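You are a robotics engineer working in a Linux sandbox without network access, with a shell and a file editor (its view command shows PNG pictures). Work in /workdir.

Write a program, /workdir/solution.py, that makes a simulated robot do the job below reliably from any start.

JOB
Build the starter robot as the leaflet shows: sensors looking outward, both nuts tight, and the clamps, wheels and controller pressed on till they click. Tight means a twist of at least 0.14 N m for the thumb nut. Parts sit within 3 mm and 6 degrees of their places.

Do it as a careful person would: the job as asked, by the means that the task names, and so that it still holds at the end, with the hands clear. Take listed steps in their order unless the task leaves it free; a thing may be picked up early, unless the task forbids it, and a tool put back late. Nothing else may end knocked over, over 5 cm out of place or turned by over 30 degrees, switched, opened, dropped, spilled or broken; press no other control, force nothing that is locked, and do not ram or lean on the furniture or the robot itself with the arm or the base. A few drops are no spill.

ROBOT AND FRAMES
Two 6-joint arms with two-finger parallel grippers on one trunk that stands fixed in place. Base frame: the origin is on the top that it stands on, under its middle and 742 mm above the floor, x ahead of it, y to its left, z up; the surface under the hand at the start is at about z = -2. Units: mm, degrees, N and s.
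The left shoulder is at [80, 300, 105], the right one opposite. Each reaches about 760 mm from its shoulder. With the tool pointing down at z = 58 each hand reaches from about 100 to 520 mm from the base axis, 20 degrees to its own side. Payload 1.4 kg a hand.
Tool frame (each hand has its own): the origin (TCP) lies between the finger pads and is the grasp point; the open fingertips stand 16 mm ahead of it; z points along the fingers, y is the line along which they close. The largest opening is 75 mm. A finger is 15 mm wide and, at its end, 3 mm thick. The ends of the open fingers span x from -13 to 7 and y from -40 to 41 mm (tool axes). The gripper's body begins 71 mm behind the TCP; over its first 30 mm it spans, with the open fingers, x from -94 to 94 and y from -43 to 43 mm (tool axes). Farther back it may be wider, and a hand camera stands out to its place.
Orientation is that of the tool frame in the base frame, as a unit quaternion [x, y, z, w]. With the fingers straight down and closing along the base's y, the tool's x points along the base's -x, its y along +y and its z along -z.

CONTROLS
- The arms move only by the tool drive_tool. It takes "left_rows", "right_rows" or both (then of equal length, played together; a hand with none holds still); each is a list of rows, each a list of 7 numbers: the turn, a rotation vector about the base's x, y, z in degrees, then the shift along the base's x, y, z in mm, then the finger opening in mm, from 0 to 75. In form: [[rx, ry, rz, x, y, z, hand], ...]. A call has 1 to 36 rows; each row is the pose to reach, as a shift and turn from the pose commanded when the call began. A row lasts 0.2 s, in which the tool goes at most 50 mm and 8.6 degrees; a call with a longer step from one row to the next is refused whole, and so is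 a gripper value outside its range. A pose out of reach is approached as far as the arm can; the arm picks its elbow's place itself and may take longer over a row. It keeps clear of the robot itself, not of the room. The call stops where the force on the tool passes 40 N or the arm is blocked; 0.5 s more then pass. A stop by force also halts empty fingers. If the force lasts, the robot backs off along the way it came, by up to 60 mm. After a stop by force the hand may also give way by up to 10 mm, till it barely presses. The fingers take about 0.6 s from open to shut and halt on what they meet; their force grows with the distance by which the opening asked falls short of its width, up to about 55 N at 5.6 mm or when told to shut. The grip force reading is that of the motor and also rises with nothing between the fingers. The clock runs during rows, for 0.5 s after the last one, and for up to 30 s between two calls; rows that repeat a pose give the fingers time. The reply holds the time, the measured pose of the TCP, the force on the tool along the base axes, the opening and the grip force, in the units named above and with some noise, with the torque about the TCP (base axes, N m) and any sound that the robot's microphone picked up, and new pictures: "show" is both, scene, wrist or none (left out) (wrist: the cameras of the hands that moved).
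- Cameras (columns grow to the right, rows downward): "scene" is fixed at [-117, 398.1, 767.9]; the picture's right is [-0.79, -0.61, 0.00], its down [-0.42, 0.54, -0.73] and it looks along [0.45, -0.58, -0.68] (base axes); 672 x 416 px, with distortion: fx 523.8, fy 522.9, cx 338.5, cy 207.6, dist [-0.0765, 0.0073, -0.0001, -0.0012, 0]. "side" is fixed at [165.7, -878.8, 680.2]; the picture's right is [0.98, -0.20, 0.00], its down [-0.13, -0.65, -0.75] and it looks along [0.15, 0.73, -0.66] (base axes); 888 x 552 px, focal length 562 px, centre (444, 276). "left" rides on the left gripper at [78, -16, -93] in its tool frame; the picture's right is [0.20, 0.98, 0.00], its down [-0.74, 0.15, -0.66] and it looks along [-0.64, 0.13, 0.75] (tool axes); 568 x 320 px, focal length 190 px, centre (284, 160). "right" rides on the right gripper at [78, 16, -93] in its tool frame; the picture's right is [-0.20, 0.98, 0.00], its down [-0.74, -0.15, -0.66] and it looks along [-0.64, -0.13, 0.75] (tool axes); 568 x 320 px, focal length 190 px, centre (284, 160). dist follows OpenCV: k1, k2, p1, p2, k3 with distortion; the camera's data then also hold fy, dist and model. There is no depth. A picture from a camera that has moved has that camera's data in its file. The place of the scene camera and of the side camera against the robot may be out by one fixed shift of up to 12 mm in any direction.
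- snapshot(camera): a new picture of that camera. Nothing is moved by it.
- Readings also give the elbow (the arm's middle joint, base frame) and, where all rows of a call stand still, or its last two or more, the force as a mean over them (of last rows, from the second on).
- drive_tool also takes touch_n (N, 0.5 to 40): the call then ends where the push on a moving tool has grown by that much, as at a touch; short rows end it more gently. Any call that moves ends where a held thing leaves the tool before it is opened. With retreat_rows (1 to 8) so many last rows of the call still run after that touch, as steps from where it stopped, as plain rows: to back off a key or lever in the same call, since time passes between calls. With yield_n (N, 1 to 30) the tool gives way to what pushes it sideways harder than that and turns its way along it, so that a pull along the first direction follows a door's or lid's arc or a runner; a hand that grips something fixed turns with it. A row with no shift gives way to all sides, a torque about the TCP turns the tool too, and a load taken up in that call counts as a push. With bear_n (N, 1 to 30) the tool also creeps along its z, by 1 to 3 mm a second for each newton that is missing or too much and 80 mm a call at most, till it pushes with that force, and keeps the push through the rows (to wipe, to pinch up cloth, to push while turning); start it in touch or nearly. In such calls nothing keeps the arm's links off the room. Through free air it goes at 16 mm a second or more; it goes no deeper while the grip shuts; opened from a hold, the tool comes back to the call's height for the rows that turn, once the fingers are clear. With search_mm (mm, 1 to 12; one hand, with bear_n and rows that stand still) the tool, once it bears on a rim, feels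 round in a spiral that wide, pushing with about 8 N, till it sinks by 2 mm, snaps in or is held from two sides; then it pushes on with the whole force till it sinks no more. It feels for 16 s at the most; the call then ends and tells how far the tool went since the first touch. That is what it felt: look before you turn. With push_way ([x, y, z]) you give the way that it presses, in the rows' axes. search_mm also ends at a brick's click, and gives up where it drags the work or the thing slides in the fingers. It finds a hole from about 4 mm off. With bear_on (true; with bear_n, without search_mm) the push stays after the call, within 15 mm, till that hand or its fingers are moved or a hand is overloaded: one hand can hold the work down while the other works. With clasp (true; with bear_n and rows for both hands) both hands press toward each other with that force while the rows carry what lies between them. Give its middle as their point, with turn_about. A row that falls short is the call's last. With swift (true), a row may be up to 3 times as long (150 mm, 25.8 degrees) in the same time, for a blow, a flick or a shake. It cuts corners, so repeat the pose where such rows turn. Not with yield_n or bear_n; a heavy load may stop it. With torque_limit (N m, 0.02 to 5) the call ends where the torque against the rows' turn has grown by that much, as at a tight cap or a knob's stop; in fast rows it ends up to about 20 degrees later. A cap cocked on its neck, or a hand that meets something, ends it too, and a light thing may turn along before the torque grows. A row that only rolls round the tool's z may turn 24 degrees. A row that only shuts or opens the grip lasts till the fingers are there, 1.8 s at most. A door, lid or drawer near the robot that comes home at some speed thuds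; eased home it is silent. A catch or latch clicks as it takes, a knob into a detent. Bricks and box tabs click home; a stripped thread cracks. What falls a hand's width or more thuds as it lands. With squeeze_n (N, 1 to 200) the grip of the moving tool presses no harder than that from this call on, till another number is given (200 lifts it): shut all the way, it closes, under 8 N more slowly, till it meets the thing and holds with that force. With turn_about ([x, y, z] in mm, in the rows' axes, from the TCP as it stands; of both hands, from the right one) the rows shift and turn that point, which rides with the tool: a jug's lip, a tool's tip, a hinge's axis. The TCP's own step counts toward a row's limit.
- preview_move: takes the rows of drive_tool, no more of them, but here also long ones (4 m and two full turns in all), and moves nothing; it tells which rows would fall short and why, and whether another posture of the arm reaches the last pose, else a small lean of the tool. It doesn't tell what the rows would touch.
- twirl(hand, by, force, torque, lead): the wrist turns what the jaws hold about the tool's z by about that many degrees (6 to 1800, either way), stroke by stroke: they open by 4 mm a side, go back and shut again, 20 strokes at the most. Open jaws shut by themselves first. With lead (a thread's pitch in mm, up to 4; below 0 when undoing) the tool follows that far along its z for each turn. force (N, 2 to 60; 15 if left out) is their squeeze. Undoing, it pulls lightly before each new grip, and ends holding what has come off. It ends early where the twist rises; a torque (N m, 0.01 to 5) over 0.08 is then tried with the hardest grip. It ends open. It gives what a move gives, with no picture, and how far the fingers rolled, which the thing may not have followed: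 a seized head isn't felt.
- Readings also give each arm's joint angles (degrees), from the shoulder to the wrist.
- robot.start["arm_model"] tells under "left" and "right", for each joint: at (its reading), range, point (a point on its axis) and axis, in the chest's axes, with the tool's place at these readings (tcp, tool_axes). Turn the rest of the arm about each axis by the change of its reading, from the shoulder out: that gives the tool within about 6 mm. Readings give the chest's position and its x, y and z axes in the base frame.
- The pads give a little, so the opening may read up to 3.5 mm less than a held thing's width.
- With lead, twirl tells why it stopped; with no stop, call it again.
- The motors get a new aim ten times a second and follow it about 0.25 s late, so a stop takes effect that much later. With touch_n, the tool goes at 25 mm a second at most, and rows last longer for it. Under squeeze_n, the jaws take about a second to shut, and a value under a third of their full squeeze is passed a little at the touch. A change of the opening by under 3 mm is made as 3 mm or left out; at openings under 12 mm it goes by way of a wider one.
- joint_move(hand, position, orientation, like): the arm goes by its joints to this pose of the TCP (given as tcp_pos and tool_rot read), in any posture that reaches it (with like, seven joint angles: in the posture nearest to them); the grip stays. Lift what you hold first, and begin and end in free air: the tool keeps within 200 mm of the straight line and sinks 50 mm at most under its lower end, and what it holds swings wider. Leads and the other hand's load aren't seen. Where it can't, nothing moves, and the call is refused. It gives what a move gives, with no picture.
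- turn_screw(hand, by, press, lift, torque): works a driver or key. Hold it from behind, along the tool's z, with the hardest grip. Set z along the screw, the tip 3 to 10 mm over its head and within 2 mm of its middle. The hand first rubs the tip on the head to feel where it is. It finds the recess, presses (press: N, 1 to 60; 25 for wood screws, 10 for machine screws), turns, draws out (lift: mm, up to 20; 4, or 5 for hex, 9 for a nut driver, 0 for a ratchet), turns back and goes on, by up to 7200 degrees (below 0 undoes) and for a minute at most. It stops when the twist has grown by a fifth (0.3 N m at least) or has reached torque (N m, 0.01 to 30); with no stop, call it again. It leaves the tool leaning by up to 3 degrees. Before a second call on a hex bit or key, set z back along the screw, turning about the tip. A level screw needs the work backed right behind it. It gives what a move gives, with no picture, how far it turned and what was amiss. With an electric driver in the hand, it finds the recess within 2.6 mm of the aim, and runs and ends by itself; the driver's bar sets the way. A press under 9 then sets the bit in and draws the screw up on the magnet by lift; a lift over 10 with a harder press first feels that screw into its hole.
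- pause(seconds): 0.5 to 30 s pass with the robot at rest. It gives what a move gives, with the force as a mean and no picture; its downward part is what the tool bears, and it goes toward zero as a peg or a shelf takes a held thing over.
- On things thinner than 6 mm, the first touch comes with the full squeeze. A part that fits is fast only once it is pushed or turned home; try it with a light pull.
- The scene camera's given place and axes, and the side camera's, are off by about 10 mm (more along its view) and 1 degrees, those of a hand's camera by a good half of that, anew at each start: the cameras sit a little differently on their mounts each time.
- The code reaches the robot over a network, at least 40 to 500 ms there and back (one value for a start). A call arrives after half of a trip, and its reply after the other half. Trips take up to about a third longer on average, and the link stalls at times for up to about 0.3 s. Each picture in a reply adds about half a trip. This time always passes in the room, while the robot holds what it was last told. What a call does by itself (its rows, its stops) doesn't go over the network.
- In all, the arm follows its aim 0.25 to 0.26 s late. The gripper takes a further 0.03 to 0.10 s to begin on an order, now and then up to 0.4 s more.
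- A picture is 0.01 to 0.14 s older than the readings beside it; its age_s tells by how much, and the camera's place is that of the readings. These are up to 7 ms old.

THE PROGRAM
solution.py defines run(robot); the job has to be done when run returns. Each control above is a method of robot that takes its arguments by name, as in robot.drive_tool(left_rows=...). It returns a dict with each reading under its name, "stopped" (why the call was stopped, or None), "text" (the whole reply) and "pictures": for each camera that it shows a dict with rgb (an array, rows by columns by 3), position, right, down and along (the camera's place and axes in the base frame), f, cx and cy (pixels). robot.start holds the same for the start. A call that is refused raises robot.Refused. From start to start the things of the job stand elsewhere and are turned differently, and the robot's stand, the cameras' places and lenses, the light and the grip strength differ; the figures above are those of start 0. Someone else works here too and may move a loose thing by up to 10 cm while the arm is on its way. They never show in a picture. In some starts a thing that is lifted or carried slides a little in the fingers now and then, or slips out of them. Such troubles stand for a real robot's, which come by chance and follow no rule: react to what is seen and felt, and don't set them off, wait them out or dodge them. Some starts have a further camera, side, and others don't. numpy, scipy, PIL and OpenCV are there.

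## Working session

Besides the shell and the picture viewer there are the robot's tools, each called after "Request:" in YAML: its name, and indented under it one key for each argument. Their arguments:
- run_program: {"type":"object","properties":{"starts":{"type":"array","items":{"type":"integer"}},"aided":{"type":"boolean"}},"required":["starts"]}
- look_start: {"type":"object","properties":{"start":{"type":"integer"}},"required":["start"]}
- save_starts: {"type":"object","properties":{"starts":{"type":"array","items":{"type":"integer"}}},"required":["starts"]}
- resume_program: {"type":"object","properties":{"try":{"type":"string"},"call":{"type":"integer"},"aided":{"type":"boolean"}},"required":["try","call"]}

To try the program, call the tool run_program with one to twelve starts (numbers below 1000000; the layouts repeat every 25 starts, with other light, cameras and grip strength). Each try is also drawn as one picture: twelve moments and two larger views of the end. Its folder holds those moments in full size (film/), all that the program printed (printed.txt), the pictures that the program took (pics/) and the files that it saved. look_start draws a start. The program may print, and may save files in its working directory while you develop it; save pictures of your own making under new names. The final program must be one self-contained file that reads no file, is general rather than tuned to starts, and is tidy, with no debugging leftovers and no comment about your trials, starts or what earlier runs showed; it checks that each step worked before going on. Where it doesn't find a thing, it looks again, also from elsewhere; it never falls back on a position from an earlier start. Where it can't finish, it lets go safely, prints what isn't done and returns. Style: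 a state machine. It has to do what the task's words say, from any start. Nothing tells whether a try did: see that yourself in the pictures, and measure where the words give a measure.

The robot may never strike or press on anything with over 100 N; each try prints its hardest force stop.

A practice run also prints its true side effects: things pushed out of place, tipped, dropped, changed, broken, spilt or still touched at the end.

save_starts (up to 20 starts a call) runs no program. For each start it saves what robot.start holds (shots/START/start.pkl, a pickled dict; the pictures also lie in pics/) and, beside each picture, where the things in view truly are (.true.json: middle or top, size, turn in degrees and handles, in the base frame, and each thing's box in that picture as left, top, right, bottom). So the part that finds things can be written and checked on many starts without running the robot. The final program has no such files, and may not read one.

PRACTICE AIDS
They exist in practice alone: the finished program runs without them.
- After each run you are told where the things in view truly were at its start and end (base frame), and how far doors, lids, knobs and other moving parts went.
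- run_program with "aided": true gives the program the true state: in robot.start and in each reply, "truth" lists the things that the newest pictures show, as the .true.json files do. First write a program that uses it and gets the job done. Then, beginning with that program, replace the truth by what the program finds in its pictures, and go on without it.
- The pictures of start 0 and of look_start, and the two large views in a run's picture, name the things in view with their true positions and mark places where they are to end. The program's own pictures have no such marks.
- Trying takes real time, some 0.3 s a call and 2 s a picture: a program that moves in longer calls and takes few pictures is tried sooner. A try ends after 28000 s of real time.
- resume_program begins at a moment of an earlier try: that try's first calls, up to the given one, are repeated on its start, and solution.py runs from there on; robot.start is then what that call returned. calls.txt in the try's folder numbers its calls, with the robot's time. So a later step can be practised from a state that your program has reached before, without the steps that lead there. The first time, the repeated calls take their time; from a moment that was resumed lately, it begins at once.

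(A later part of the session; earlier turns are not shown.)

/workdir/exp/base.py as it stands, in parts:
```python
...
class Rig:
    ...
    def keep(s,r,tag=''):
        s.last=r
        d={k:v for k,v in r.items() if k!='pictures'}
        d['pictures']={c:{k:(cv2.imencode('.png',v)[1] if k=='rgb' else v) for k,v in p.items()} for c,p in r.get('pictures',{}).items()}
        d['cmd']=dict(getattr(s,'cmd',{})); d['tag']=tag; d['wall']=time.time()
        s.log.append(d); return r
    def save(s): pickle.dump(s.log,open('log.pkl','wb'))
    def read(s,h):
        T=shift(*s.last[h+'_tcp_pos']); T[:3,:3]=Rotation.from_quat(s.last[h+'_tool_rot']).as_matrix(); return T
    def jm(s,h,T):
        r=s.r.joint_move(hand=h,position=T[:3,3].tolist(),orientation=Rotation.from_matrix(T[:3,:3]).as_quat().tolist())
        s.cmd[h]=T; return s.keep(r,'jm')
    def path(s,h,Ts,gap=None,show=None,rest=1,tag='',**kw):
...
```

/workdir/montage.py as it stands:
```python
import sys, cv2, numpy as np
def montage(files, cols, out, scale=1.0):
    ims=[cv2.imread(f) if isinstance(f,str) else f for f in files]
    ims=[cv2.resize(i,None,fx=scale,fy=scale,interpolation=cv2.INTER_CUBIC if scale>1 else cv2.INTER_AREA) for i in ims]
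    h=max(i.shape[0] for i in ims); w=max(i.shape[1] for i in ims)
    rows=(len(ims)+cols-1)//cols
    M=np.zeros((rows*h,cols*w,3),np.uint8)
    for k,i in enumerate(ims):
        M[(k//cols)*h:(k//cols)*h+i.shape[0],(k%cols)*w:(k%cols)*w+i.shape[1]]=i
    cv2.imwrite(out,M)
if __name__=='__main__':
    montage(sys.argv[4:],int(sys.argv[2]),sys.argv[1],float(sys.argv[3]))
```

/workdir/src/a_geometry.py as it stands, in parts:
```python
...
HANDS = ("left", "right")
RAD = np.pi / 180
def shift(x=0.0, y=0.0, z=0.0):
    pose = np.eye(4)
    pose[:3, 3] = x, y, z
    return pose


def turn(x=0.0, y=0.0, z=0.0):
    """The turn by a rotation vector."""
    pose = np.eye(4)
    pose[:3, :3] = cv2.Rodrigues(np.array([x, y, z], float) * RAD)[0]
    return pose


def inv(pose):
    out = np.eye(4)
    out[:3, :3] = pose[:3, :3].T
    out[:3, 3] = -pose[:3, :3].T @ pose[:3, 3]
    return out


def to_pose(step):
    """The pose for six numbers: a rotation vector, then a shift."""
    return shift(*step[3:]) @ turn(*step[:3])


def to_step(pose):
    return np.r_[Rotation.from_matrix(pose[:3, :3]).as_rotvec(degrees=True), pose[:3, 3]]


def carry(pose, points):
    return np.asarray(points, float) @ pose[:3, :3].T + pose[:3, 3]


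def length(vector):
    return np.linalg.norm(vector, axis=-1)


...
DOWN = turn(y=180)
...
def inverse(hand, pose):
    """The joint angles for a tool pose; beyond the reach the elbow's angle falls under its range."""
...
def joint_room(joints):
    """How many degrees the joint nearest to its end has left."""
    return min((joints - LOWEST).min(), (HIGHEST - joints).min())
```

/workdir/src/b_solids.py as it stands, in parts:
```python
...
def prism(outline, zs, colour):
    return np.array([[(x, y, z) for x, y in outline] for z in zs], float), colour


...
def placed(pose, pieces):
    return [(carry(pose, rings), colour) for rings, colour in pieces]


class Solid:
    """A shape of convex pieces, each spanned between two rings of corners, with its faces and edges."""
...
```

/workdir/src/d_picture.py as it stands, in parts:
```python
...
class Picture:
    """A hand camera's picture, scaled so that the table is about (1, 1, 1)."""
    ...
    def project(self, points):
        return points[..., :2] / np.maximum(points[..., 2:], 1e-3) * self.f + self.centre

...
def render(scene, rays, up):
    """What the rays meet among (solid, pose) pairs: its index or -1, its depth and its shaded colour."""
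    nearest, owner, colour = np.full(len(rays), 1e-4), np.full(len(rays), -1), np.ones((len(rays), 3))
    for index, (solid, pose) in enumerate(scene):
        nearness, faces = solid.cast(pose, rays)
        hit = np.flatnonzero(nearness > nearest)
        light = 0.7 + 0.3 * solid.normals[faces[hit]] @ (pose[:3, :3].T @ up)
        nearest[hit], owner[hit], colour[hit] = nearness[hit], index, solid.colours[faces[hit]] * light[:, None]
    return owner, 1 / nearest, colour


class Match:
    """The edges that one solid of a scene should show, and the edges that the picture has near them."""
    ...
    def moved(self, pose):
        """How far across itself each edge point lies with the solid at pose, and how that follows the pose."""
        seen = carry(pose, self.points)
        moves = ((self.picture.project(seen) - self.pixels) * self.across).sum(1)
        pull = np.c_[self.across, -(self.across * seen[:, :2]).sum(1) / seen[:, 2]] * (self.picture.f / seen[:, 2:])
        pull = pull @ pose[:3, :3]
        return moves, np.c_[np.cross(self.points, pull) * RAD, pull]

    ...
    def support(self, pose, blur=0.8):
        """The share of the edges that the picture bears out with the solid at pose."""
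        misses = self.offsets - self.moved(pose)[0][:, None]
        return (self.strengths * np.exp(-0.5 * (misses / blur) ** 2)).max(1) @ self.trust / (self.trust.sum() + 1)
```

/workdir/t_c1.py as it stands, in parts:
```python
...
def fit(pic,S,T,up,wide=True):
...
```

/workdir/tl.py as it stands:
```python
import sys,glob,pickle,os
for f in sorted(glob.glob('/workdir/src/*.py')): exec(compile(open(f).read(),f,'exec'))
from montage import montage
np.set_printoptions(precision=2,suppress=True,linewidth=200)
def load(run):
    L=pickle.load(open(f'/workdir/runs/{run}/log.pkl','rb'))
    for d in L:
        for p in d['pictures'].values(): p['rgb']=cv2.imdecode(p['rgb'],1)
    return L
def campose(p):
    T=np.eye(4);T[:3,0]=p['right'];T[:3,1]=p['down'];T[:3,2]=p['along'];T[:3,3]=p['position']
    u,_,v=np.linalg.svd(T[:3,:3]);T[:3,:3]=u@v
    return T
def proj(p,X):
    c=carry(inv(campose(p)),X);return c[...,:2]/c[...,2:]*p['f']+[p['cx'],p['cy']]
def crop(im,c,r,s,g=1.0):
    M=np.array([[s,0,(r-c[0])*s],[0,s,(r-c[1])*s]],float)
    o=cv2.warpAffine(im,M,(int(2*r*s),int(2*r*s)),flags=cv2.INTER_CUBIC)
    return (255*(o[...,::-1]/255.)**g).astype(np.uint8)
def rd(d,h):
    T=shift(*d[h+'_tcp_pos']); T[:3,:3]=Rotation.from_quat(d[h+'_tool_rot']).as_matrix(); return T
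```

View /tmp/m.png

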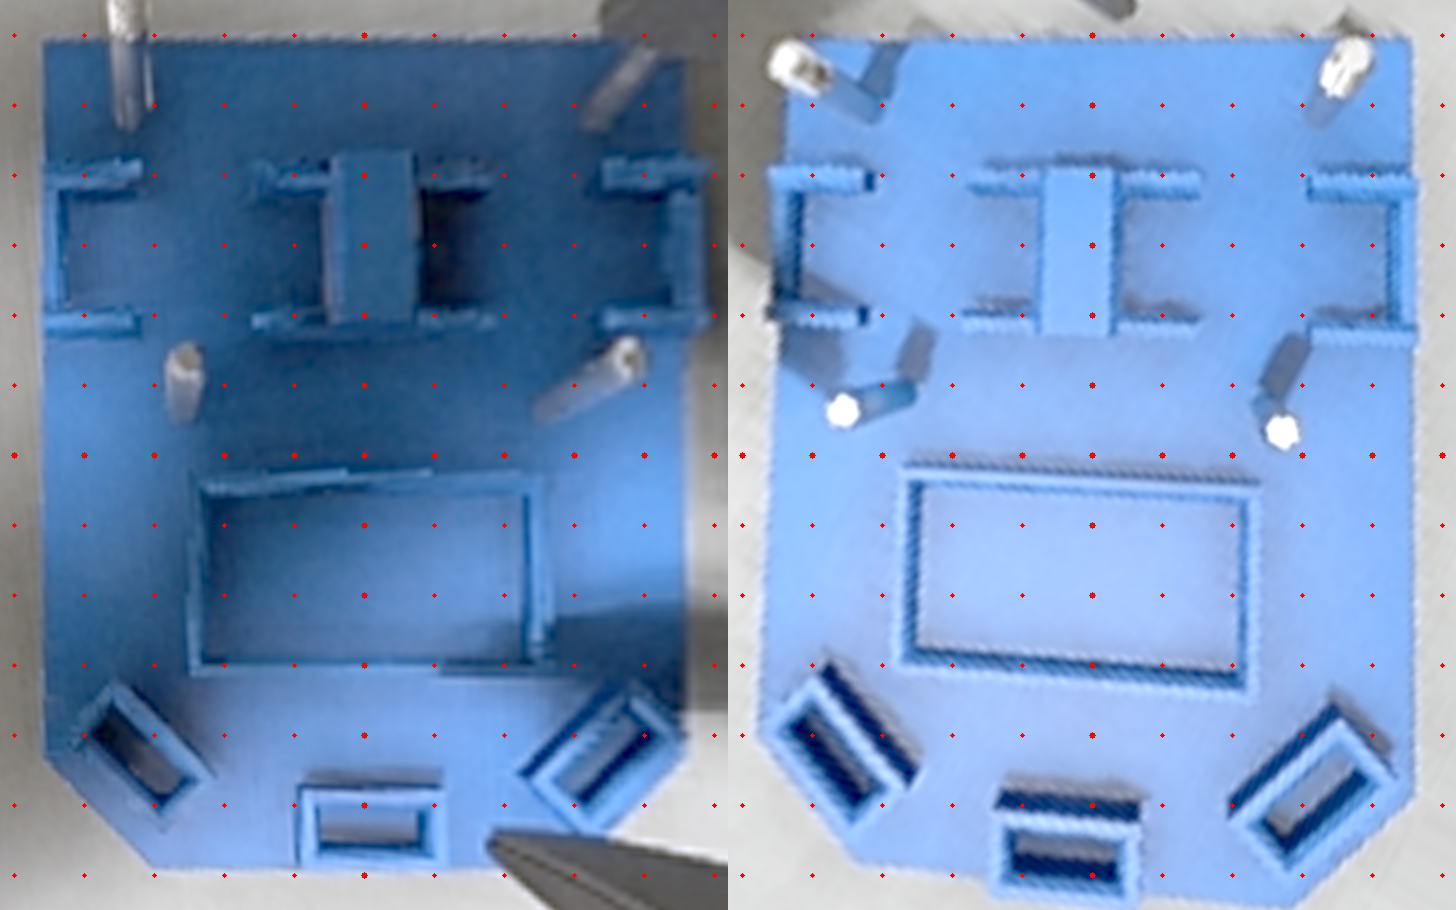

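```bash
cd /workdir; cat > exp/low.py <<'E'
def run(robot):
    g=Rig(robot)
    g.jm('right',shift(290,-130,70)@turn(z=20)@DOWN)
    g.jm('left',shift(250,50,130)@turn(z=-75)@turn(y=-30)@DOWN)
    for yaw,gap in ((15,75),(-75,75),(15,20),(105,75),(140,75),(140,20)):
        g.path('right',[shift(290,-130,70)@turn(z=yaw)@DOWN],gap=gap,rest=3)
        g.keep(robot.snapshot(camera='left'),'grip')
    g.jm('right',shift(300,-330,100)@DOWN)
    h='left'
    g.jm(h,shift(250,200,100)@turn(z=-30)@DOWN)
    def low(h,c,yaw,d,z=62,pitch=-38,tag='low'):
        T=shift(c[0],c[1],z)@turn(z=yaw)@shift(x=-d)@turn(y=pitch)@DOWN
        if joint_room(inverse(h,T))<3: print('no',c,yaw); return
        g.jm(h,shift(z=45)@T)
        g.path(h,[T],show='wrist',tag=tag); g.path(h,[shift(z=45)@T],show='wrist',tag=tag)
    for yaw in (-100,-70,-35,0,30): low(h,(294,136),yaw,30,70,tag='robot chassis')
    for yaw in (-40,10,50): low(h,(403,392),yaw,0,75,tag='deck board')
    for yaw in (-50,20,70): low(h,(313,367),yaw,5,62,tag='drive wheel')
    g.jm(h,shift(330,380,100)@DOWN)
    h='right'
    g.path(h,[g.cmd[h]],gap=75)
    for yaw in (10,60): low(h,(356,-43),yaw,-10,40,tag='thumb nut')
    for yaw in (-20,20,70): low(h,(354,-236),yaw,-10,48,tag='wall sensor')
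    g.save()
E
cat src/a_geometry.py exp/base.py exp/low.py > solution.py
```

```text
(no output)
```

Request:
run_program:
  starts: [8]
  aided: true

```text
start 8: the program ran to its end; ended at 99 s after 66 calls; force stops 0; side effects: none; picture: runs/012_start8/film.png
truly, at the start (base frame, mm): robot chassis middle [294.0, 136.0, 20.0], turned -70.0 degrees; square motor middle [323.0, 251.0, 3.0], turned 122.0 degrees; square motor middle [327.0, 24.0, 3.0], turned 90.0 degrees; spacer middle [433.0, 205.0, 7.0], turned 178.0 degrees; spacer middle [292.0, 44.0, 7.0], turned -46.0 degrees; spacer middle [112.0, 150.0, 7.0], turned 34.0 degrees; spacer middle [231.0, -297.0, 7.0], turned -31.0 degrees; deck board middle [403.0, 392.0, 12.0], turned -81.0 degrees; yellow battery middle [243.0, 293.0, 3.0], turned 134.0 degrees; wall sensor middle [140.0, -64.0, 9.0], turned -148.0 degrees; wall sensor middle [185.0, 40.0, 9.0], turned -169.0 degrees; wall sensor middle [354.0, -236.0, 9.0], turned 10.0 degrees; motor clamp middle [374.0, 497.0, 2.0], turned -141.0 degrees; drive wheel middle [313.0, 367.0, 19.0], turned -89.0 degrees; thumb nut middle [356.0, -43.0, 3.0], turned 20.0 degrees; motor clamp middle [387.0, 238.0, 2.0], turned -178.0 degrees
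truly, at the end (base frame, mm): robot chassis middle [294.0, 136.0, 20.0], turned -70.0 degrees; square motor middle [323.0, 251.0, 3.0], turned 122.0 degrees; square motor middle [327.0, 24.0, 3.0], turned 90.0 degrees; spacer middle [433.0, 205.0, 7.0], turned 178.0 degrees; spacer middle [292.0, 44.0, 7.0], turned -46.0 degrees; spacer middle [112.0, 150.0, 7.0], turned 34.0 degrees; spacer middle [231.0, -297.0, 7.0], turned -31.0 degrees; deck board middle [403.0, 392.0, 12.0], turned -81.0 degrees; yellow battery middle [243.0, 293.0, 3.0], turned 134.0 degrees; wall sensor middle [140.0, -64.0, 9.0], turned -148.0 degrees; wall sensor middle [185.0, 40.0, 9.0], turned -169.0 degrees; wall sensor middle [354.0, -236.0, 9.0], turned 10.0 degrees; motor clamp middle [374.0, 497.0, 2.0], turned -141.0 degrees; drive wheel middle [313.0, 367.0, 19.0], turned -89.0 degrees; thumb nut middle [356.0, -43.0, 3.0], turned 20.0 degrees; motor clamp middle [387.0, 238.0, 2.0], turned -178.0 degrees
```

```bash
cd /workdir; python3 -c "
from tl import *
L=load('012_start8')
row=[];lo=[]
for i,d in enumerate(L):
    for h,p in d['pictures'].items():
        if d['tag']=='grip':
            if not row: print(d.keys())
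            row.append(crop(p['rgb'],[284,160],150,1.5,.55)[::-1,::-1][:,80:380])
        elif d['tag']!='start' and L[i-1]['tag']=='jm':
            t=min((t for t in L[0]['truth'] if t['name']==d['tag']),key=lambda t:length(np.array(t['centre'][:2])-d[h+'_tcp_pos'][:2]))
            r=max(t['size'])*.7+22
            lo.append(crop(p['rgb'],proj(p,np.array(t['centre'])),r,225/r,.6)[::-1,::-1][70:400])
montage(row,6,'/tmp/m1.png');print(len(lo))
montage([lo[i] for i in (0,2,4,6,9,11,13,15)],4,'/tmp/m2.png')
cv2.imwrite('/tmp/m.png',np.vstack([cv2.imread(f'/tmp/m{i}.png')[:,:1796] for i in (1,2)]))
"
```

```text
dict_keys(['stopped', 'text', 'taken', 'truth', 'pictures', 'cmd', 'tag', 'wall'])
16
```

View /tmp/m.png

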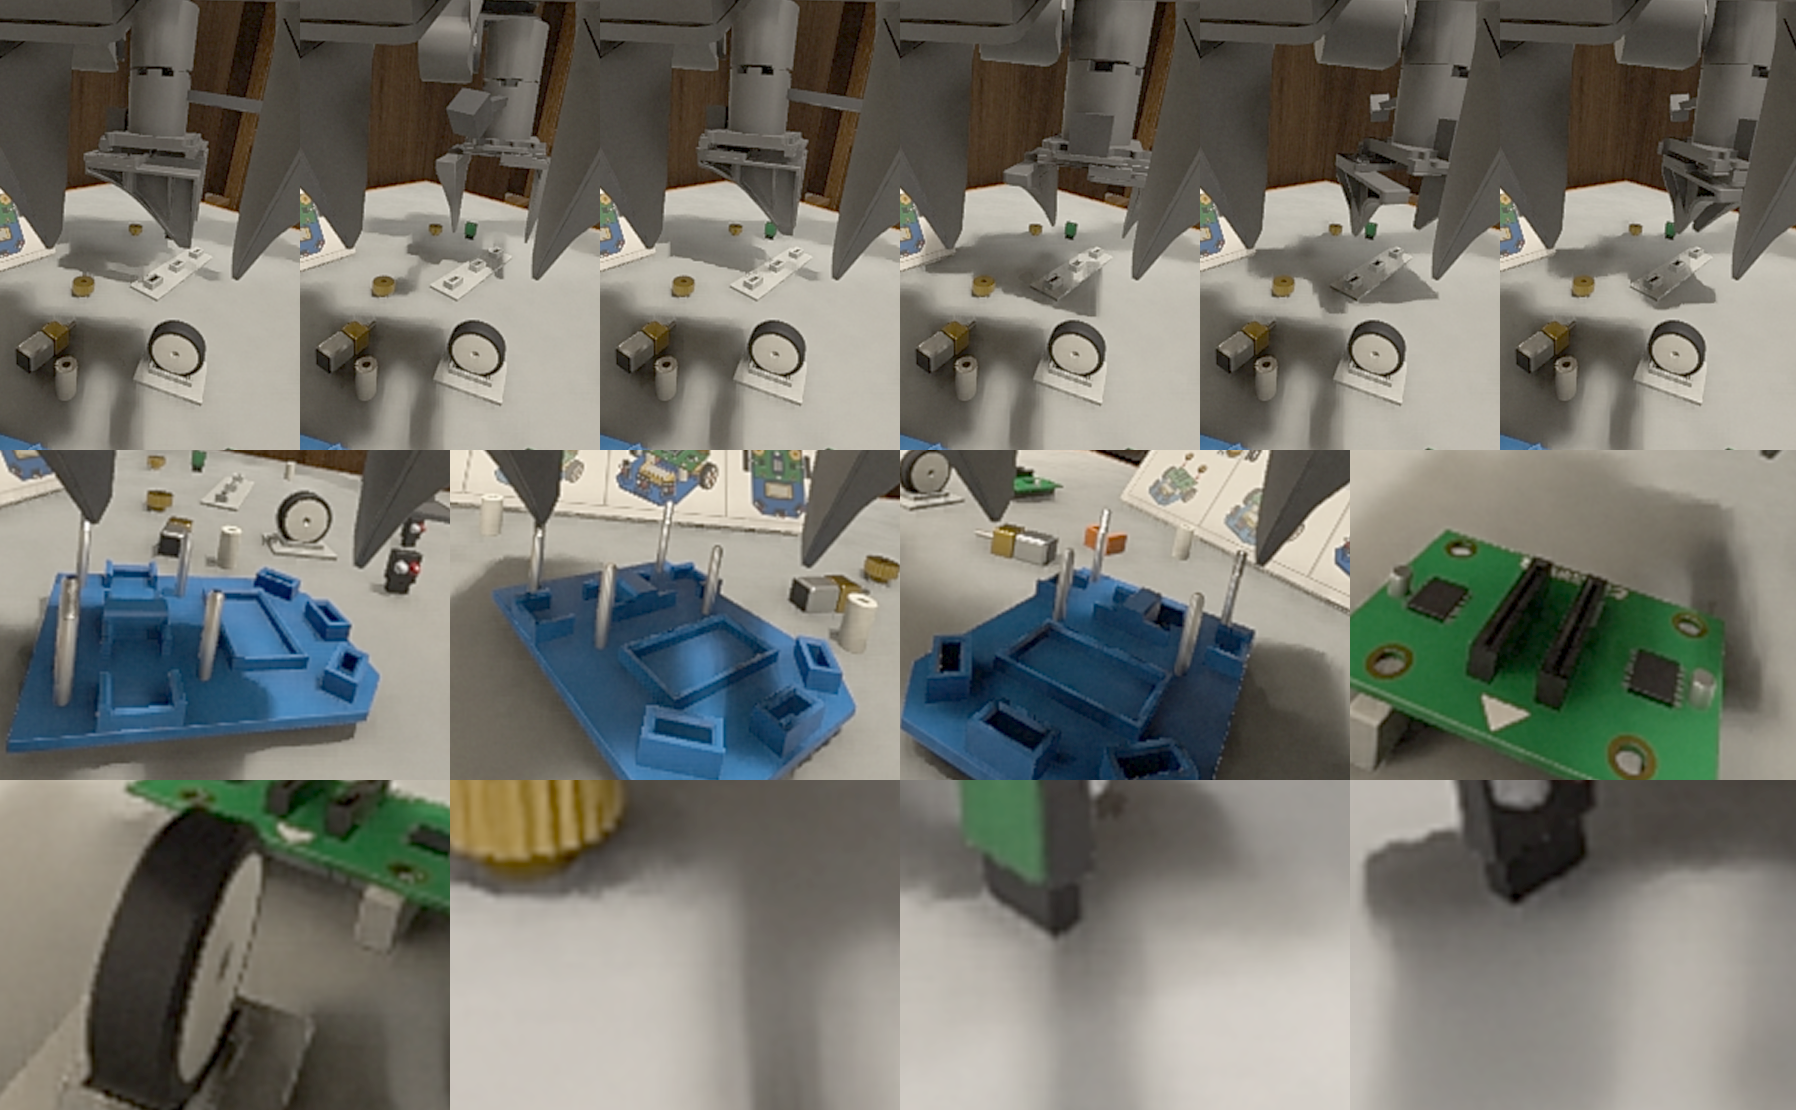

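```bash
cd /workdir; python3 -c "
from tl import *
L=load('008_start8')
out=[]
def grid(im,x0,x1,y0,y1,s,g=.5):
    o=cv2.resize(im[y0:y1,x0:x1,::-1],None,fx=s,fy=s,interpolation=cv2.INTER_CUBIC)
    o=(255*np.clip(o/150.,0,1)**g).astype(np.uint8)
    for x in range(x0,x1,20):
        cv2.putText(o,str(x),((x-x0)*s,12),0,.4,(0,0,255))
        for y in range(y0,y1,20): cv2.circle(o,(int((x-x0+.5)*s),int((y-y0+.5)*s)),1,(0,0,255),-1)
    for y in range(y0,y1,20): cv2.putText(o,str(y),(0,(y-y0)*s),0,.4,(0,0,255))
    return o
med=np.percentile([d['pictures']['right']['rgb'] for d in L[:-6] if 'right' in d['pictures']],70,axis=0).astype(np.uint8)
a=grid(med,120,480,120,320,4,.8)
tips=np.hstack([grid(L[i]['pictures']['right']['rgb'],x0,x0+w,130,190,8,.8) for i,x0,w in ((-6,210,40),(-6,330,60),(-2,260,80))])
cv2.imwrite('/tmp/m.png',np.vstack([a,tips]))
print([d['right_finger_gap'] for d in L[-6:]])
"
```

```text
[75.0, 60.0, 45.0, 30.0, 15.0, 0.0]
```

View /tmp/m.png

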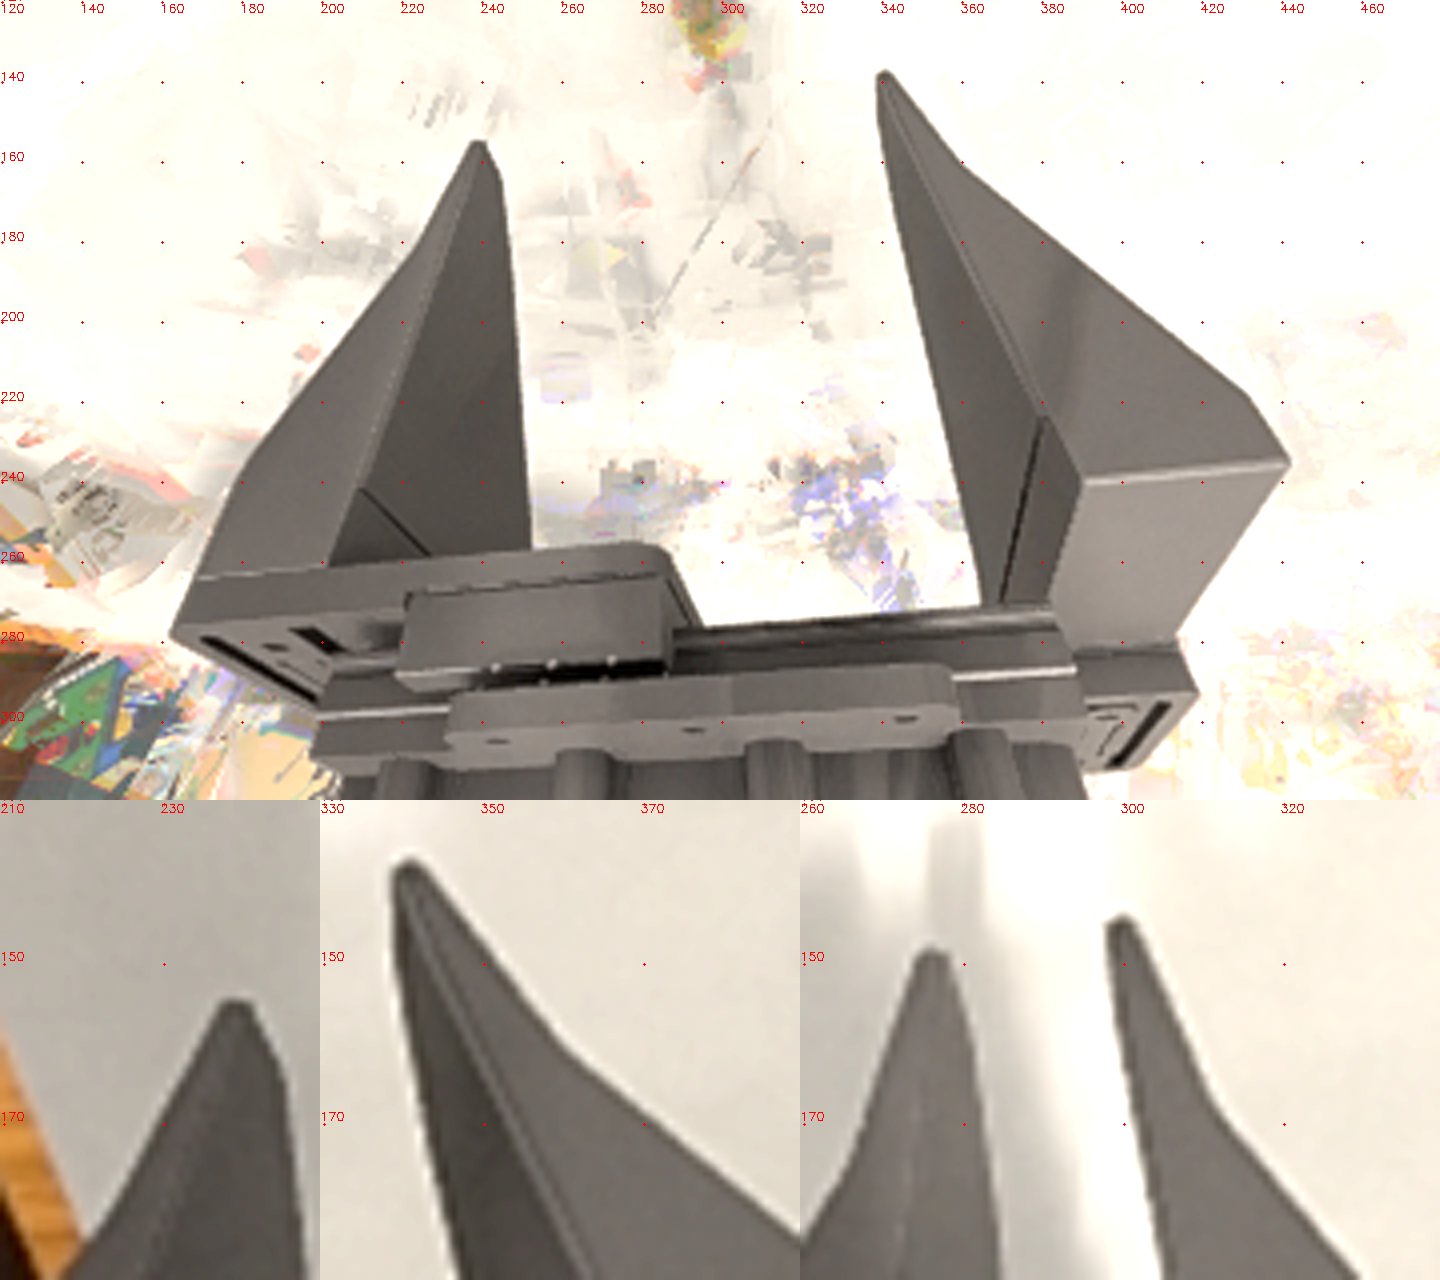

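```bash
cd /workdir; python3 -c "
from tl import *
C=to_pose([-29.52,-36.26,96.78,76.88,15.91,-94.31])
def bp(u,ax,val):
    d=C[:3,:3]@np.r_[(np.array(u)-[283.5,159.5])/190.1,1]; return C[:3,3]+d*(val-C[ax,3])/d[ax]
for u in ((339.5,138),(380,223),(391,240),(382,272),(338.5,147),(365,270)): print(u,bp(u,1,37.5))
for u in ((240.5,155),(209,241),(202,260),(245,165),(252.5,257)): print(u,bp(u,1,-37.5))
print(bp((299,144.5),1,7.5),bp((277.5,148.5),1,-7.5))
for dy in (-3,-4,-5):
  C[1,3]=15.91+dy;print(dy)
  print(*[bp(u,1,37.5)[::2] for u in ((339.5,138),(380,223),(391,240),(382,272),(338.5,147),(365,270))])
  print(*[bp(u,1,-37.5)[::2] for u in ((240.5,155),(209,241),(202,260),(245,165),(252.5,257))])
"
```

```text
(339.5, 138) [-0.58 37.5   9.25]
(380, 223) [  8.44  37.5  -57.46]
(391, 240) [ 12.    37.5  -65.47]
(382, 272) [-13.16  37.5  -66.56]
(338.5, 147) [-11.12  37.5   13.05]
(365, 270) [-49.4   37.5  -53.78]
(240.5, 155) [-11.4  -37.5   22.78]
(209, 241) [ -3.91 -37.5  -50.99]
(202, 260) [ -2.96 -37.5  -60.04]
(245, 165) [-22.33 -37.5   22.57]
(252.5, 257) [-65.53 -37.5  -34.28]
[-45.98   7.5   70.24] [-12.79  -7.5   25.18]
-3
[-11.34  23.64] [ -1.07 -52.34] [  2.98 -61.46] [-25.67 -62.71] [-23.34  27.97] [-66.95 -48.14]
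[-6.44 16.2 ] [  0.63 -53.43] [  1.53 -61.96] [-16.76  16.01] [-57.53 -37.65]
-4
[-14.93  28.44] [ -4.24 -50.63] [ -0.02 -60.13] [-29.84 -61.42] [-27.42  32.95] [-72.8  -46.27]
[-4.79 14.01] [  2.14 -54.24] [  3.02 -62.6 ] [-14.9   13.82] [-54.87 -38.77]
-5
[-18.51  33.24] [ -7.41 -48.92] [ -3.03 -58.79] [-34.01 -60.14] [-31.49  37.92] [-78.65 -44.39]
[-3.14 11.82] [  3.66 -55.05] [  4.52 -63.25] [-13.04  11.63] [-52.2 -39.9]
```

```bash
cd /workdir; cat > ba.py <<'E'
from tl import *
import inspect
def white(im):
    v=im[::2,::2].reshape(-1,3).astype(float); v=v[(v.max(1)-v.min(1)<.3*v.max(1))&(v.max(1)>45)]; v=v[v.sum(1)>np.percentile(v.sum(1),40)]; return np.median(v,0)
class Shape:
    def __init__(s,f,fixed=(),sig=3):
        s.f=f; s.p={k:float(v.default) for k,v in inspect.signature(f).parameters.items()}; s.free=[k for k in s.p if k not in fixed and fixed!='all']; s.p0=dict(s.p); s.sig=sig; s.build()
    def build(s):
        s.solid=Solid(s.f(**s.p)); s.d=[(Solid(s.f(**{**s.p,k:s.p[k]+.01})).edges-s.solid.edges)/.01 for k in s.free]
    def show(s): print(s.f.__name__,', '.join(f'{k}={v:.2f}' for k,v in s.p.items()))
def rows(m,T,blur,sh):
    moves,slopes=m.moved(T); misses=m.offsets-moves[:,None]
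    w=m.strengths*np.exp(-.5*(misses/blur)**2); w*=(m.trust/(w.sum(1)+.15)/(.7+blur**2))[:,None]
    W=w.sum(1)+1e-12; r=(w*misses).sum(1)/W
    Js=np.array([((d[m.edges,0]*(1-m.shares[:,None])+d[m.edges,1]*m.shares[:,None])*slopes[:,3:]).sum(1) for d in sh.d]).reshape(len(sh.d),m.count).T
    return r,W,slopes,Js
def adj(L):
    Ri=L[:3,:3].T; t=L[:3,3]; A=np.zeros((6,6)); A[:3,:3]=Ri; A[3:,3:]=Ri
    A[3:,:3]=-Ri@np.array([[0,-t[2],t[1]],[t[2],0,-t[0]],[-t[1],t[0],0]])*RAD
    return A
def ba(views,shapes,sched,geo=True):
    idx={};n=0
    for s in shapes: idx[s]=np.arange(n,n+len(s.free)); n+=len(s.free)
    for reach,blur in sched:
        HS=np.zeros((n,n));gS=np.zeros(n);keep=[]
        for v in views:
            ms=[]
            for pic,bodies in v['items']:
                scene=[(b[0].solid,v['T']@b[1]) for b in bodies]+v.get('occ',[])
                ms+=[(Match(pic,scene,i,v['up'],reach),b) for i,b in enumerate(bodies) if b[0] in idx]
            ms=[x for x in ms if x[0].count]
            for it in range(4):
                H=np.zeros((6+n,6+n));g=np.zeros(6+n)
                for m,(sh,Lc) in ms:
                    r,W,Jp,Js=rows(m,v['T']@Lc,blur,sh); J=np.c_[Jp@adj(Lc),Js]; ii=np.r_[:6,6+idx[sh]]
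                    H[np.ix_(ii,ii)]+=(J.T*W)@J; g[ii]+=J.T@(W*r)
                v['H']=H[:6,:6].copy()
                if 'prior' in v:
                    A=adj(inv(v['T'])); e=to_step(v['prior'][0]@inv(v['T'])); w=v['prior'][1]
                    H[:6,:6]+=(A.T*w)@A; g[:6]+=A.T@(w*e)
                Hi=np.linalg.inv(H[:6,:6]+np.eye(6)*.01)
                if it<3: v['T']=v['T']@to_pose(Hi@g[:6])
            HS+=H[6:,6:]-H[6:,:6]@Hi@H[:6,6:]; gS+=g[6:]-H[6:,:6]@Hi@g[:6]; keep.append((Hi,H,g))
            v['sup']=[m.support(v['T']@b[1]) for m,b in ms]; v['ms']=ms
        for s in shapes:
            HS[idx[s],idx[s]]+=1/s.sig**2; gS[idx[s]]+=np.array([s.p0[k]-s.p[k] for k in s.free])/s.sig**2
        d=np.linalg.solve(HS,gS)*geo
        for s in shapes:
            for k,x in zip(s.free,d[idx[s]]): s.p[k]+=x
            if geo: s.build()
        for v,(Hi,H,g) in zip(views,keep): v['T']=v['T']@to_pose(Hi@(g[:6]-H[:6,6:]@d))
def overlay(pic,mts,size=450,pad=8,box=None):
    P=[pic.project(carry(T,m.points)) for m,T in mts]; A=np.vstack(P) if box is None else box
    if not len(A): return np.zeros((size,size,3),np.uint8)
    c=(A.min(0)+A.max(0))/2; r=np.ptp(A,axis=0).max()/2+pad; s=size/2/r
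    o=cv2.warpAffine(pic.rgb,np.array([[s,0,(r-c[0])*s],[0,s,(r-c[1])*s]]),(size,size),flags=cv2.INTER_CUBIC)
    o=(np.clip(o[...,::-1]/1.4,0,1)**.6*255).astype(np.uint8).copy()
    for (m,T),p in zip(mts,P):
        if not m.count: continue
        sup=(m.strengths*np.exp(-.5*((m.offsets-m.moved(T)[0][:,None])/.8)**2)).max(1)
        for u,w in zip(p,sup): cv2.circle(o,tuple(np.rint((u-c+r)*s*8).astype(int)),7,(0,255,0) if w>.3 else (0,0,255),-1,cv2.LINE_AA,3)
    return o
MOUNT={'right':to_pose([-29.52,-36.26,96.78,76.88,15.91,-94.31]),'left':to_pose([-34.35,-27.96,74.66,77.02,-15.45,-93.04])}
E
cat > t_fing.py <<'E'
from ba import *
DARK=(.33,.33,.35)
def finger(xf=1,zf=16,xb=-10,zb=16,xf3=9,xb3=-80,z1=-15,z2=-56,z3=-66,t0=2,t1=4.5,t2=15,t3=15,y0=0):
    def ring(z,t,zb_=None):
        zb_=z if zb_ is None else zb_
        f=xf+(xf3-xf)*(z-zf)/(z3-zf); b=xb+(xb3-xb)*(zb_-zb)/(z3-zb)
        return [(f,y0,z),(f,t,z),(b,t,zb_),(b,y0,zb_)]
    R=[ring(zf,t0,zb),ring(z1,t1),ring(z2,t2),ring(z3,t3)]
    return [(np.array(R[i:i+2]),DARK) for i in range(3)]
class Mirror: pass
F=Shape(finger,sig=10)
body=Shape(lambda:[box((-90,-8),(-48,48),(-100,-64),DARK)],'all')
slider=Shape(lambda:[box((-20,11),(-17,42),(-76,-64),DARK)],'all')
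MIR=np.diag([1.,-1,1,1])
def item(p,gap): return (Picture(p,white(p['rgb'])),[(F,shift(y=gap/2)),(F,shift(y=-gap/2)@MIR),(body,np.eye(4)),(slider,shift(y=-gap/2))])
import ba as B
_adj=B.adj
def adjm(L):
    A=_adj(L); A[:3]*=np.linalg.det(L[:3,:3]); return A
B.adj=adjm
views=[]
W=np.array([1/.5**2]*3+[1/3.**2]*3)
for s in sorted(os.listdir('shots')):
    d=pickle.load(open(f'shots/{s}/start.pkl','rb'))
    for h in HANDS:
        p=d['pictures'][h]; views.append(dict(name=(s,h),T=inv(MOUNT[h]),prior=(inv(MOUNT[h]),W),up=campose(p)[2,:3],items=[item(p,d[h+'_finger_gap'])]))
for run in ('008_start0','008_start8','008_start12'):
    L=load(run)
    for h in HANDS:
        ds=[d for d in L if d['tag']=='fingers' and h in d['pictures']]
        views.append(dict(name=(run,h),T=inv(MOUNT[h]),prior=(inv(MOUNT[h]),W),up=campose(ds[0]['pictures'][h])[2,:3],items=[item(d['pictures'][h],d[h+'_finger_gap']) for d in ds]))
ba(views,[F],[(20,8),(14,5)],geo=False)
ba(views,[F],[(12,4),(10,3),(8,2),(6,1.5),(4,1),(4,1),(3,.7),(3,.7),(3,.7)]); F.show()
E_=np.array([np.r_[to_step(inv(v['T'])@inv(MOUNT[v['name'][1]]))[:3],inv(v['T'])[:3,3]-MOUNT[v['name'][1]][:3,3]] for v in views])
for k in (0,1): print(E_[k::2].mean(0),E_[k::2].std(0))
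print(np.sort(length(E_[:,3:])).round(1)[::6],np.sort(length(E_[:,:3])).round(1)[::6])
for v,e in zip(views,E_):
    if v['name'][0] in('0','8','12') or len(v['items'])>1: print(v['name'],e,np.mean(v['sup']).round(2))
montage([overlay(v['items'][k][0],[(m,v['T']@b[1]) for m,b in v['ms'][2*k:2*k+2]],600) for v,k in ((views[-3],0),(views[-4],3))],2,'/tmp/m.png')
E
time python3 t_fing.py
```

```text
finger xf=1.92, zf=17.84, xb=-11.12, zb=18.28, xf3=11.17, xb3=-69.82, z1=-13.54, z2=-58.19, z3=-65.98, t0=3.40, t1=6.14, t2=19.18, t3=18.78, y0=0.70
[ 1.03 -0.16 -0.18 -1.05  0.35  1.13] [1.55 1.24 0.49 4.79 3.87 5.02]
[-0.88  0.41  0.08  1.08 -0.98 -1.22] [0.88 0.53 0.4  6.25 3.1  4.54]
[ 1.4  2.5  3.1  3.4  3.9  4.2  4.7  5.   5.7  6.4  7.1  7.5  8.1  8.7  9.1  9.8 11.3 11.8 12.4 13.4] [0.2 0.6 0.8 0.9 0.9 1.  1.1 1.2 1.2 1.3 1.3 1.4 1.5 1.5 1.6 1.7 1.7 1.8 2.  2.6]
('0', 'left') [ 0.9   0.11  0.6  -3.63 -3.05 -0.24] 0.53
('0', 'right') [-0.96  0.12 -0.07 -2.41 -1.22  1.52] 0.73
('12', 'left') [ 1.06 -0.16  0.15 -5.33  3.71  2.42] 0.53
('12', 'right') [-0.55  1.05 -0.05 -8.17 -2.35  6.78] 0.4
('8', 'left') [  0.46  -0.33   0.29 -10.37   0.11  10.14] 0.65
('8', 'right') [-0.92  1.    0.18  9.86 -2.86 -6.48] 0.59
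('008_start0', 'left') [ 5.94 -5.87 -0.23  9.34  5.05  8.08] 0.24
('008_start0', 'right') [-0.78  0.45  0.03 -3.08 -0.81  1.13] 0.34
('008_start8', 'left') [ 5.34 -5.74 -0.34  1.8   7.74 14.43] 0.23
('008_start8', 'right') [-0.97  1.61 -0.25  8.58 -3.78 -7.17] 0.49
('008_start12', 'left') [ -7.96  -2.93  -0.29   2.52 -13.24  13.81] 0.14
('008_start12', 'right') [-0.66  2.07 -0.61 -9.95 -3.6   6.12] 0.4
real	0m18.353s
user	0m17.951s
sys	0m0.511s
```

View /tmp/m.png

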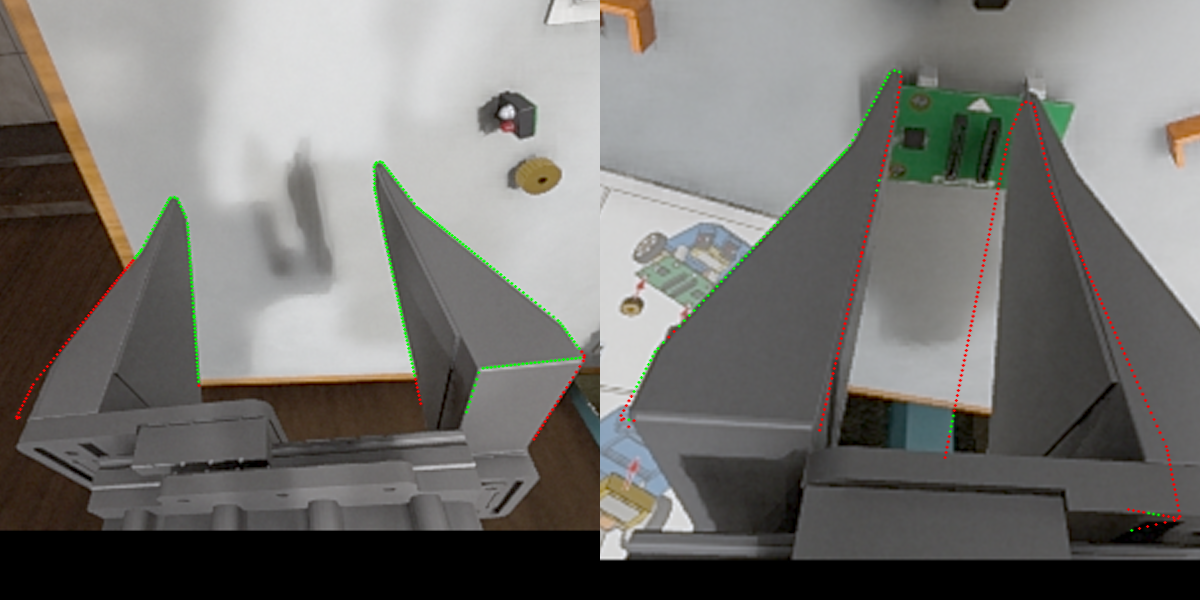

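```bash
cd /workdir; python3 - <<'E'
import re
s=open('src/d_picture.py').read()
s=s.replace("""        light = 0.7 + 0.3 * solid.normals[faces[hit]] @ (pose[:3, :3].T @ up)
""","""        light = 0.62 + solid.normals[faces[hit]] @ (pose[:3, :3].T @ (0.28 * up - (0, 0, 0.13)))
""")
open('src/d_picture.py','w').write(s)
s=open('t_fing.py').read()
s=s.replace("def item(p,gap):","def item(p,gap,h):").replace("(slider,shift(y=-gap/2))","(slider,shift(y=-gap/2) if h=='right' else shift(y=gap/2)@MIR)").replace("_finger_gap'])","_finger_gap'],h)")
s=s.replace("xf=1,zf=16,xb=-10,zb=16,xf3=9,xb3=-80,z1=-15,z2=-56,z3=-66,t0=2,t1=4.5,t2=15,t3=15,y0=0","xf=1.92, zf=17.84, xb=-11.12, zb=18.28, xf3=11.17, xb3=-69.82, z1=-13.54, z2=-58.19, z3=-65.98, t0=3.40, t1=6.14, t2=19.18, t3=18.78, y0=0.70")
s=s.replace("ba(views,[F],[(20,8),(14,5)],geo=False)","""ba(views[:-6],[F],[(24,10),(20,8),(14,5),(10,3),(6,2)],geo=False)
for v in views[-6:]: v['T']=[u for u in views if u['name']==(v['name'][0][9:],v['name'][1])][0]['T']""").replace("[(12,4),(10,3),(8,2),","[(8,2),")
s=s.replace("W=np.array([1/.5**2]*3+[1/3.**2]*3)","W=np.array([1/.5**2]*3+[1/3.**2]*2+[1/7**2])")
open('t_fing.py','w').write(s)
E
python3 t_fing.py
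cat > t_chas.py <<'E'
from ba import *
from t_c1 import fit
BLUE=(.25,.5,1.0);STEEL=(.8,.8,.85);DARK=(.33,.33,.35)
def chassis(w=46,a=-59.5,b=59.5,c=16,d=16,z=13,t=3,my=30,wi=8.5,wo=11.3,wh=8,x1=16.5,x2=32,x3=42.5,x4=45.3,eh=4,bx=5.5,by=11.3,bh=8,px=33,py=49,ph=36.4,pr=2.5,qx=25,qy=7,qh=28,qr=2.5,cy=-17,cx=22.5,cw=11.5,ct=2.3,ch=4,sy=-50.5,tx=32,ty=-41,ta=45,sx=7.5,sw=3,st=2.3,sh=7):
    P=[prism([(-w,b),(-w,a+c),(-w+d,a),(w-d,a),(w,a+c),(w,b)],(z-t,z),BLUE),box((-bx,bx),(my-by,my+by),(z,z+bh),BLUE)]
    for s in (-1,1):
        for k in (-1,1):
            P+=[box((s*bx,s*x1),(my+k*wi,my+k*wo),(z,z+wh),BLUE),box((s*x2,s*x4),(my+k*wi,my+k*wo),(z,z+wh),BLUE)]
        P+=[box((s*x3,s*x4),(my-wi,my+wi),(z,z+eh),BLUE),rod(s*px,py,pr,(z,z+ph),STEEL,10),rod(s*qx,qy,qr,(z,z+qh),STEEL,10)]
    P+=placed(shift(0,cy),rim(cx,cw,ct,(z,z+ch),BLUE))
    for T in (shift(0,sy),shift(tx,ty)@turn(z=ta),shift(-tx,ty)@turn(z=-ta)): P+=placed(T,rim(sx,sw,st,(z,z+sh),BLUE))
    return P
if __name__=='__main__':
  S=Shape(chassis,('w','z'));views=[]
  for run in ('008_start8','008_start12','012_start8','008_start0'):
    L=load(run); t=L[0]['truth'][0]
    W=shift(*t['centre'][:2],t['foot_top_z'][0])@turn(z=t['yaw'])
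    for d in L:
        if d['tag']=='robot chassis':
            for h,p in d['pictures'].items():
                pic=Picture(p,white(p['rgb'])); C=campose(p)
                best=None
                for yaw in (-5,0,5):
                    Tt=rd(d,h)@shift(x=-44); C2=Tt@turn(z=yaw)@inv(Tt)@C
                    T,m=fit(pic,S.solid,inv(C2)@W,C[2,:3])
                    if best is None or m.support(T)>best[0]: best=(m.support(T),T)
                print(run,round(best[0],2),end='; ')
                if best[0]>.3: views.append(dict(name=run,T=best[1],up=C[2,:3],items=[(pic,[(S,np.eye(4))])],C=C,W=W))
  ba(views,[S],[(6,1.5),(5,1.2),(4,1),(4,1),(3,.7),(3,.7),(3,.6),(3,.6),(3,.5),(3,.5)]); S.show()
  print(np.array([v['sup'][0] for v in views]))
  montage([overlay(v['items'][0][0],[(v['ms'][0][0],v['T'])],750,2)[::-1,::-1] for v in [v for v in views if v['name']=='012_start8'][0:5:4]],2,'/tmp/m.png')
E
time python3 t_chas.py
```

```text
finger xf=1.96, zf=19.56, xb=-11.93, zb=20.93, xf3=9.13, xb3=-70.02, z1=-11.26, z2=-56.53, z3=-64.04, t0=3.90, t1=7.10, t2=21.79, t3=21.29, y0=1.56
[ 0.73 -0.02  0.   -0.64 -0.01  0.48] [0.75 0.42 0.55 5.17 3.57 4.89]
[-0.76  0.26  0.06  0.38 -0.56 -0.18] [0.53 0.5  0.38 5.56 3.17 4.86]
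[ 1.3  2.1  2.6  3.4  4.1  4.3  4.8  5.2  5.7  6.8  7.1  7.6  8.1  8.7  9.2  9.7 10.5 11.2 12.1 13.2] [0.2 0.6 0.7 0.7 0.8 0.8 0.9 0.9 1.  1.  1.1 1.2 1.2 1.3 1.3 1.4 1.5 1.6 1.6 1.7]
('0', 'left') [ 0.76 -0.11  0.71 -2.39 -3.46  0.39] 0.5
('0', 'right') [-0.66 -0.05  0.04 -1.35 -0.29  2.23] 0.75
('12', 'left') [ 0.59 -0.38  0.23 -3.11  3.1  -0.29] 0.6
('12', 'right') [-0.57  0.91 -0.59 -7.05 -3.16  7.68] 0.43
('8', 'left') [ 0.23 -0.37  0.15 -9.58 -0.8  10.53] 0.71
('8', 'right') [-0.73  0.67  0.22 11.61 -2.15 -5.93] 0.57
('008_start0', 'left') [ 0.81  0.12  0.93 -2.57 -3.02 -0.41] 0.45
('008_start0', 'right') [-0.62  0.53 -0.22 -1.86 -0.76  1.06] 0.32
('008_start8', 'left') [ 0.52  0.19  1.16 -9.82  1.42  9.6 ] 0.47
('008_start8', 'right') [-0.75  1.37 -0.23 10.56 -3.2  -6.92] 0.53
('008_start12', 'left') [ 1.14  0.14  1.14 -3.62  5.52 -0.87] 0.32
('008_start12', 'right') [-0.6   1.16 -0.81 -7.26 -3.63  7.24] 0.41
008_start8 0.48; 008_start8 0.48; 008_start8 0.45; 008_start8 0.51; 008_start8 0.52; 008_start8 0.53; 008_start8 0.27; 008_start8 0.48; 008_start8 0.5; 008_start8 0.3; 008_start12 0.42; 008_start12 0.41; 008_start12 0.41; 008_start12 0.41; 008_start12 0.47; 008_start12 0.46; 008_start12 0.47; 008_start12 0.49; 008_start12 0.45; 008_start12 0.4; 012_start8 0.53; 012_start8 0.52; 012_start8 0.5; 012_start8 0.49; 012_start8 0.44; 012_start8 0.45; 012_start8 0.26; 012_start8 0.43; 012_start8 0.29; 012_start8 0.47; 008_start0 0.47; 008_start0 0.43; 008_start0 0.46; 008_start0 0.48; 008_start0 0.46; 008_start0 0.42; 008_start0 0.47; 008_start0 0.46; 008_start0 0.43; 008_start0 0.41; chassis w=46.00, a=-58.59, b=60.47, c=16.09, d=16.06, z=13.00, t=3.60, my=28.57, wi=8.32, wo=11.22, wh=6.77, x1=16.36, x2=31.70, x3=42.62, x4=45.63, eh=5.13, bx=5.75, by=11.06, bh=9.28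, px=33.12, py=49.59, ph=36.04, pr=2.39, qx=26.15, qy=7.48, qh=29.32, qr=2.24, cy=-16.63, cx=22.59, cw=11.56, ct=2.27, ch=4.26, sy=-51.75, tx=32.11, ty=-41.62, ta=44.98, sx=7.23, sw=2.73, st=2.64, sh=7.69
[0.56 0.57 0.55 0.59 0.6  0.61 0.56 0.57 0.42 0.48 0.47 0.47 0.47 0.54 0.53 0.55 0.55 0.53 0.5  0.65 0.64 0.61 0.6  0.51 0.56 0.54 0.6  0.54 0.51 0.55 0.54 0.54 0.5  0.57 0.55 0.53 0.49]
real	0m16.863s
user	0m31.165s
sys	0m0.231s
```

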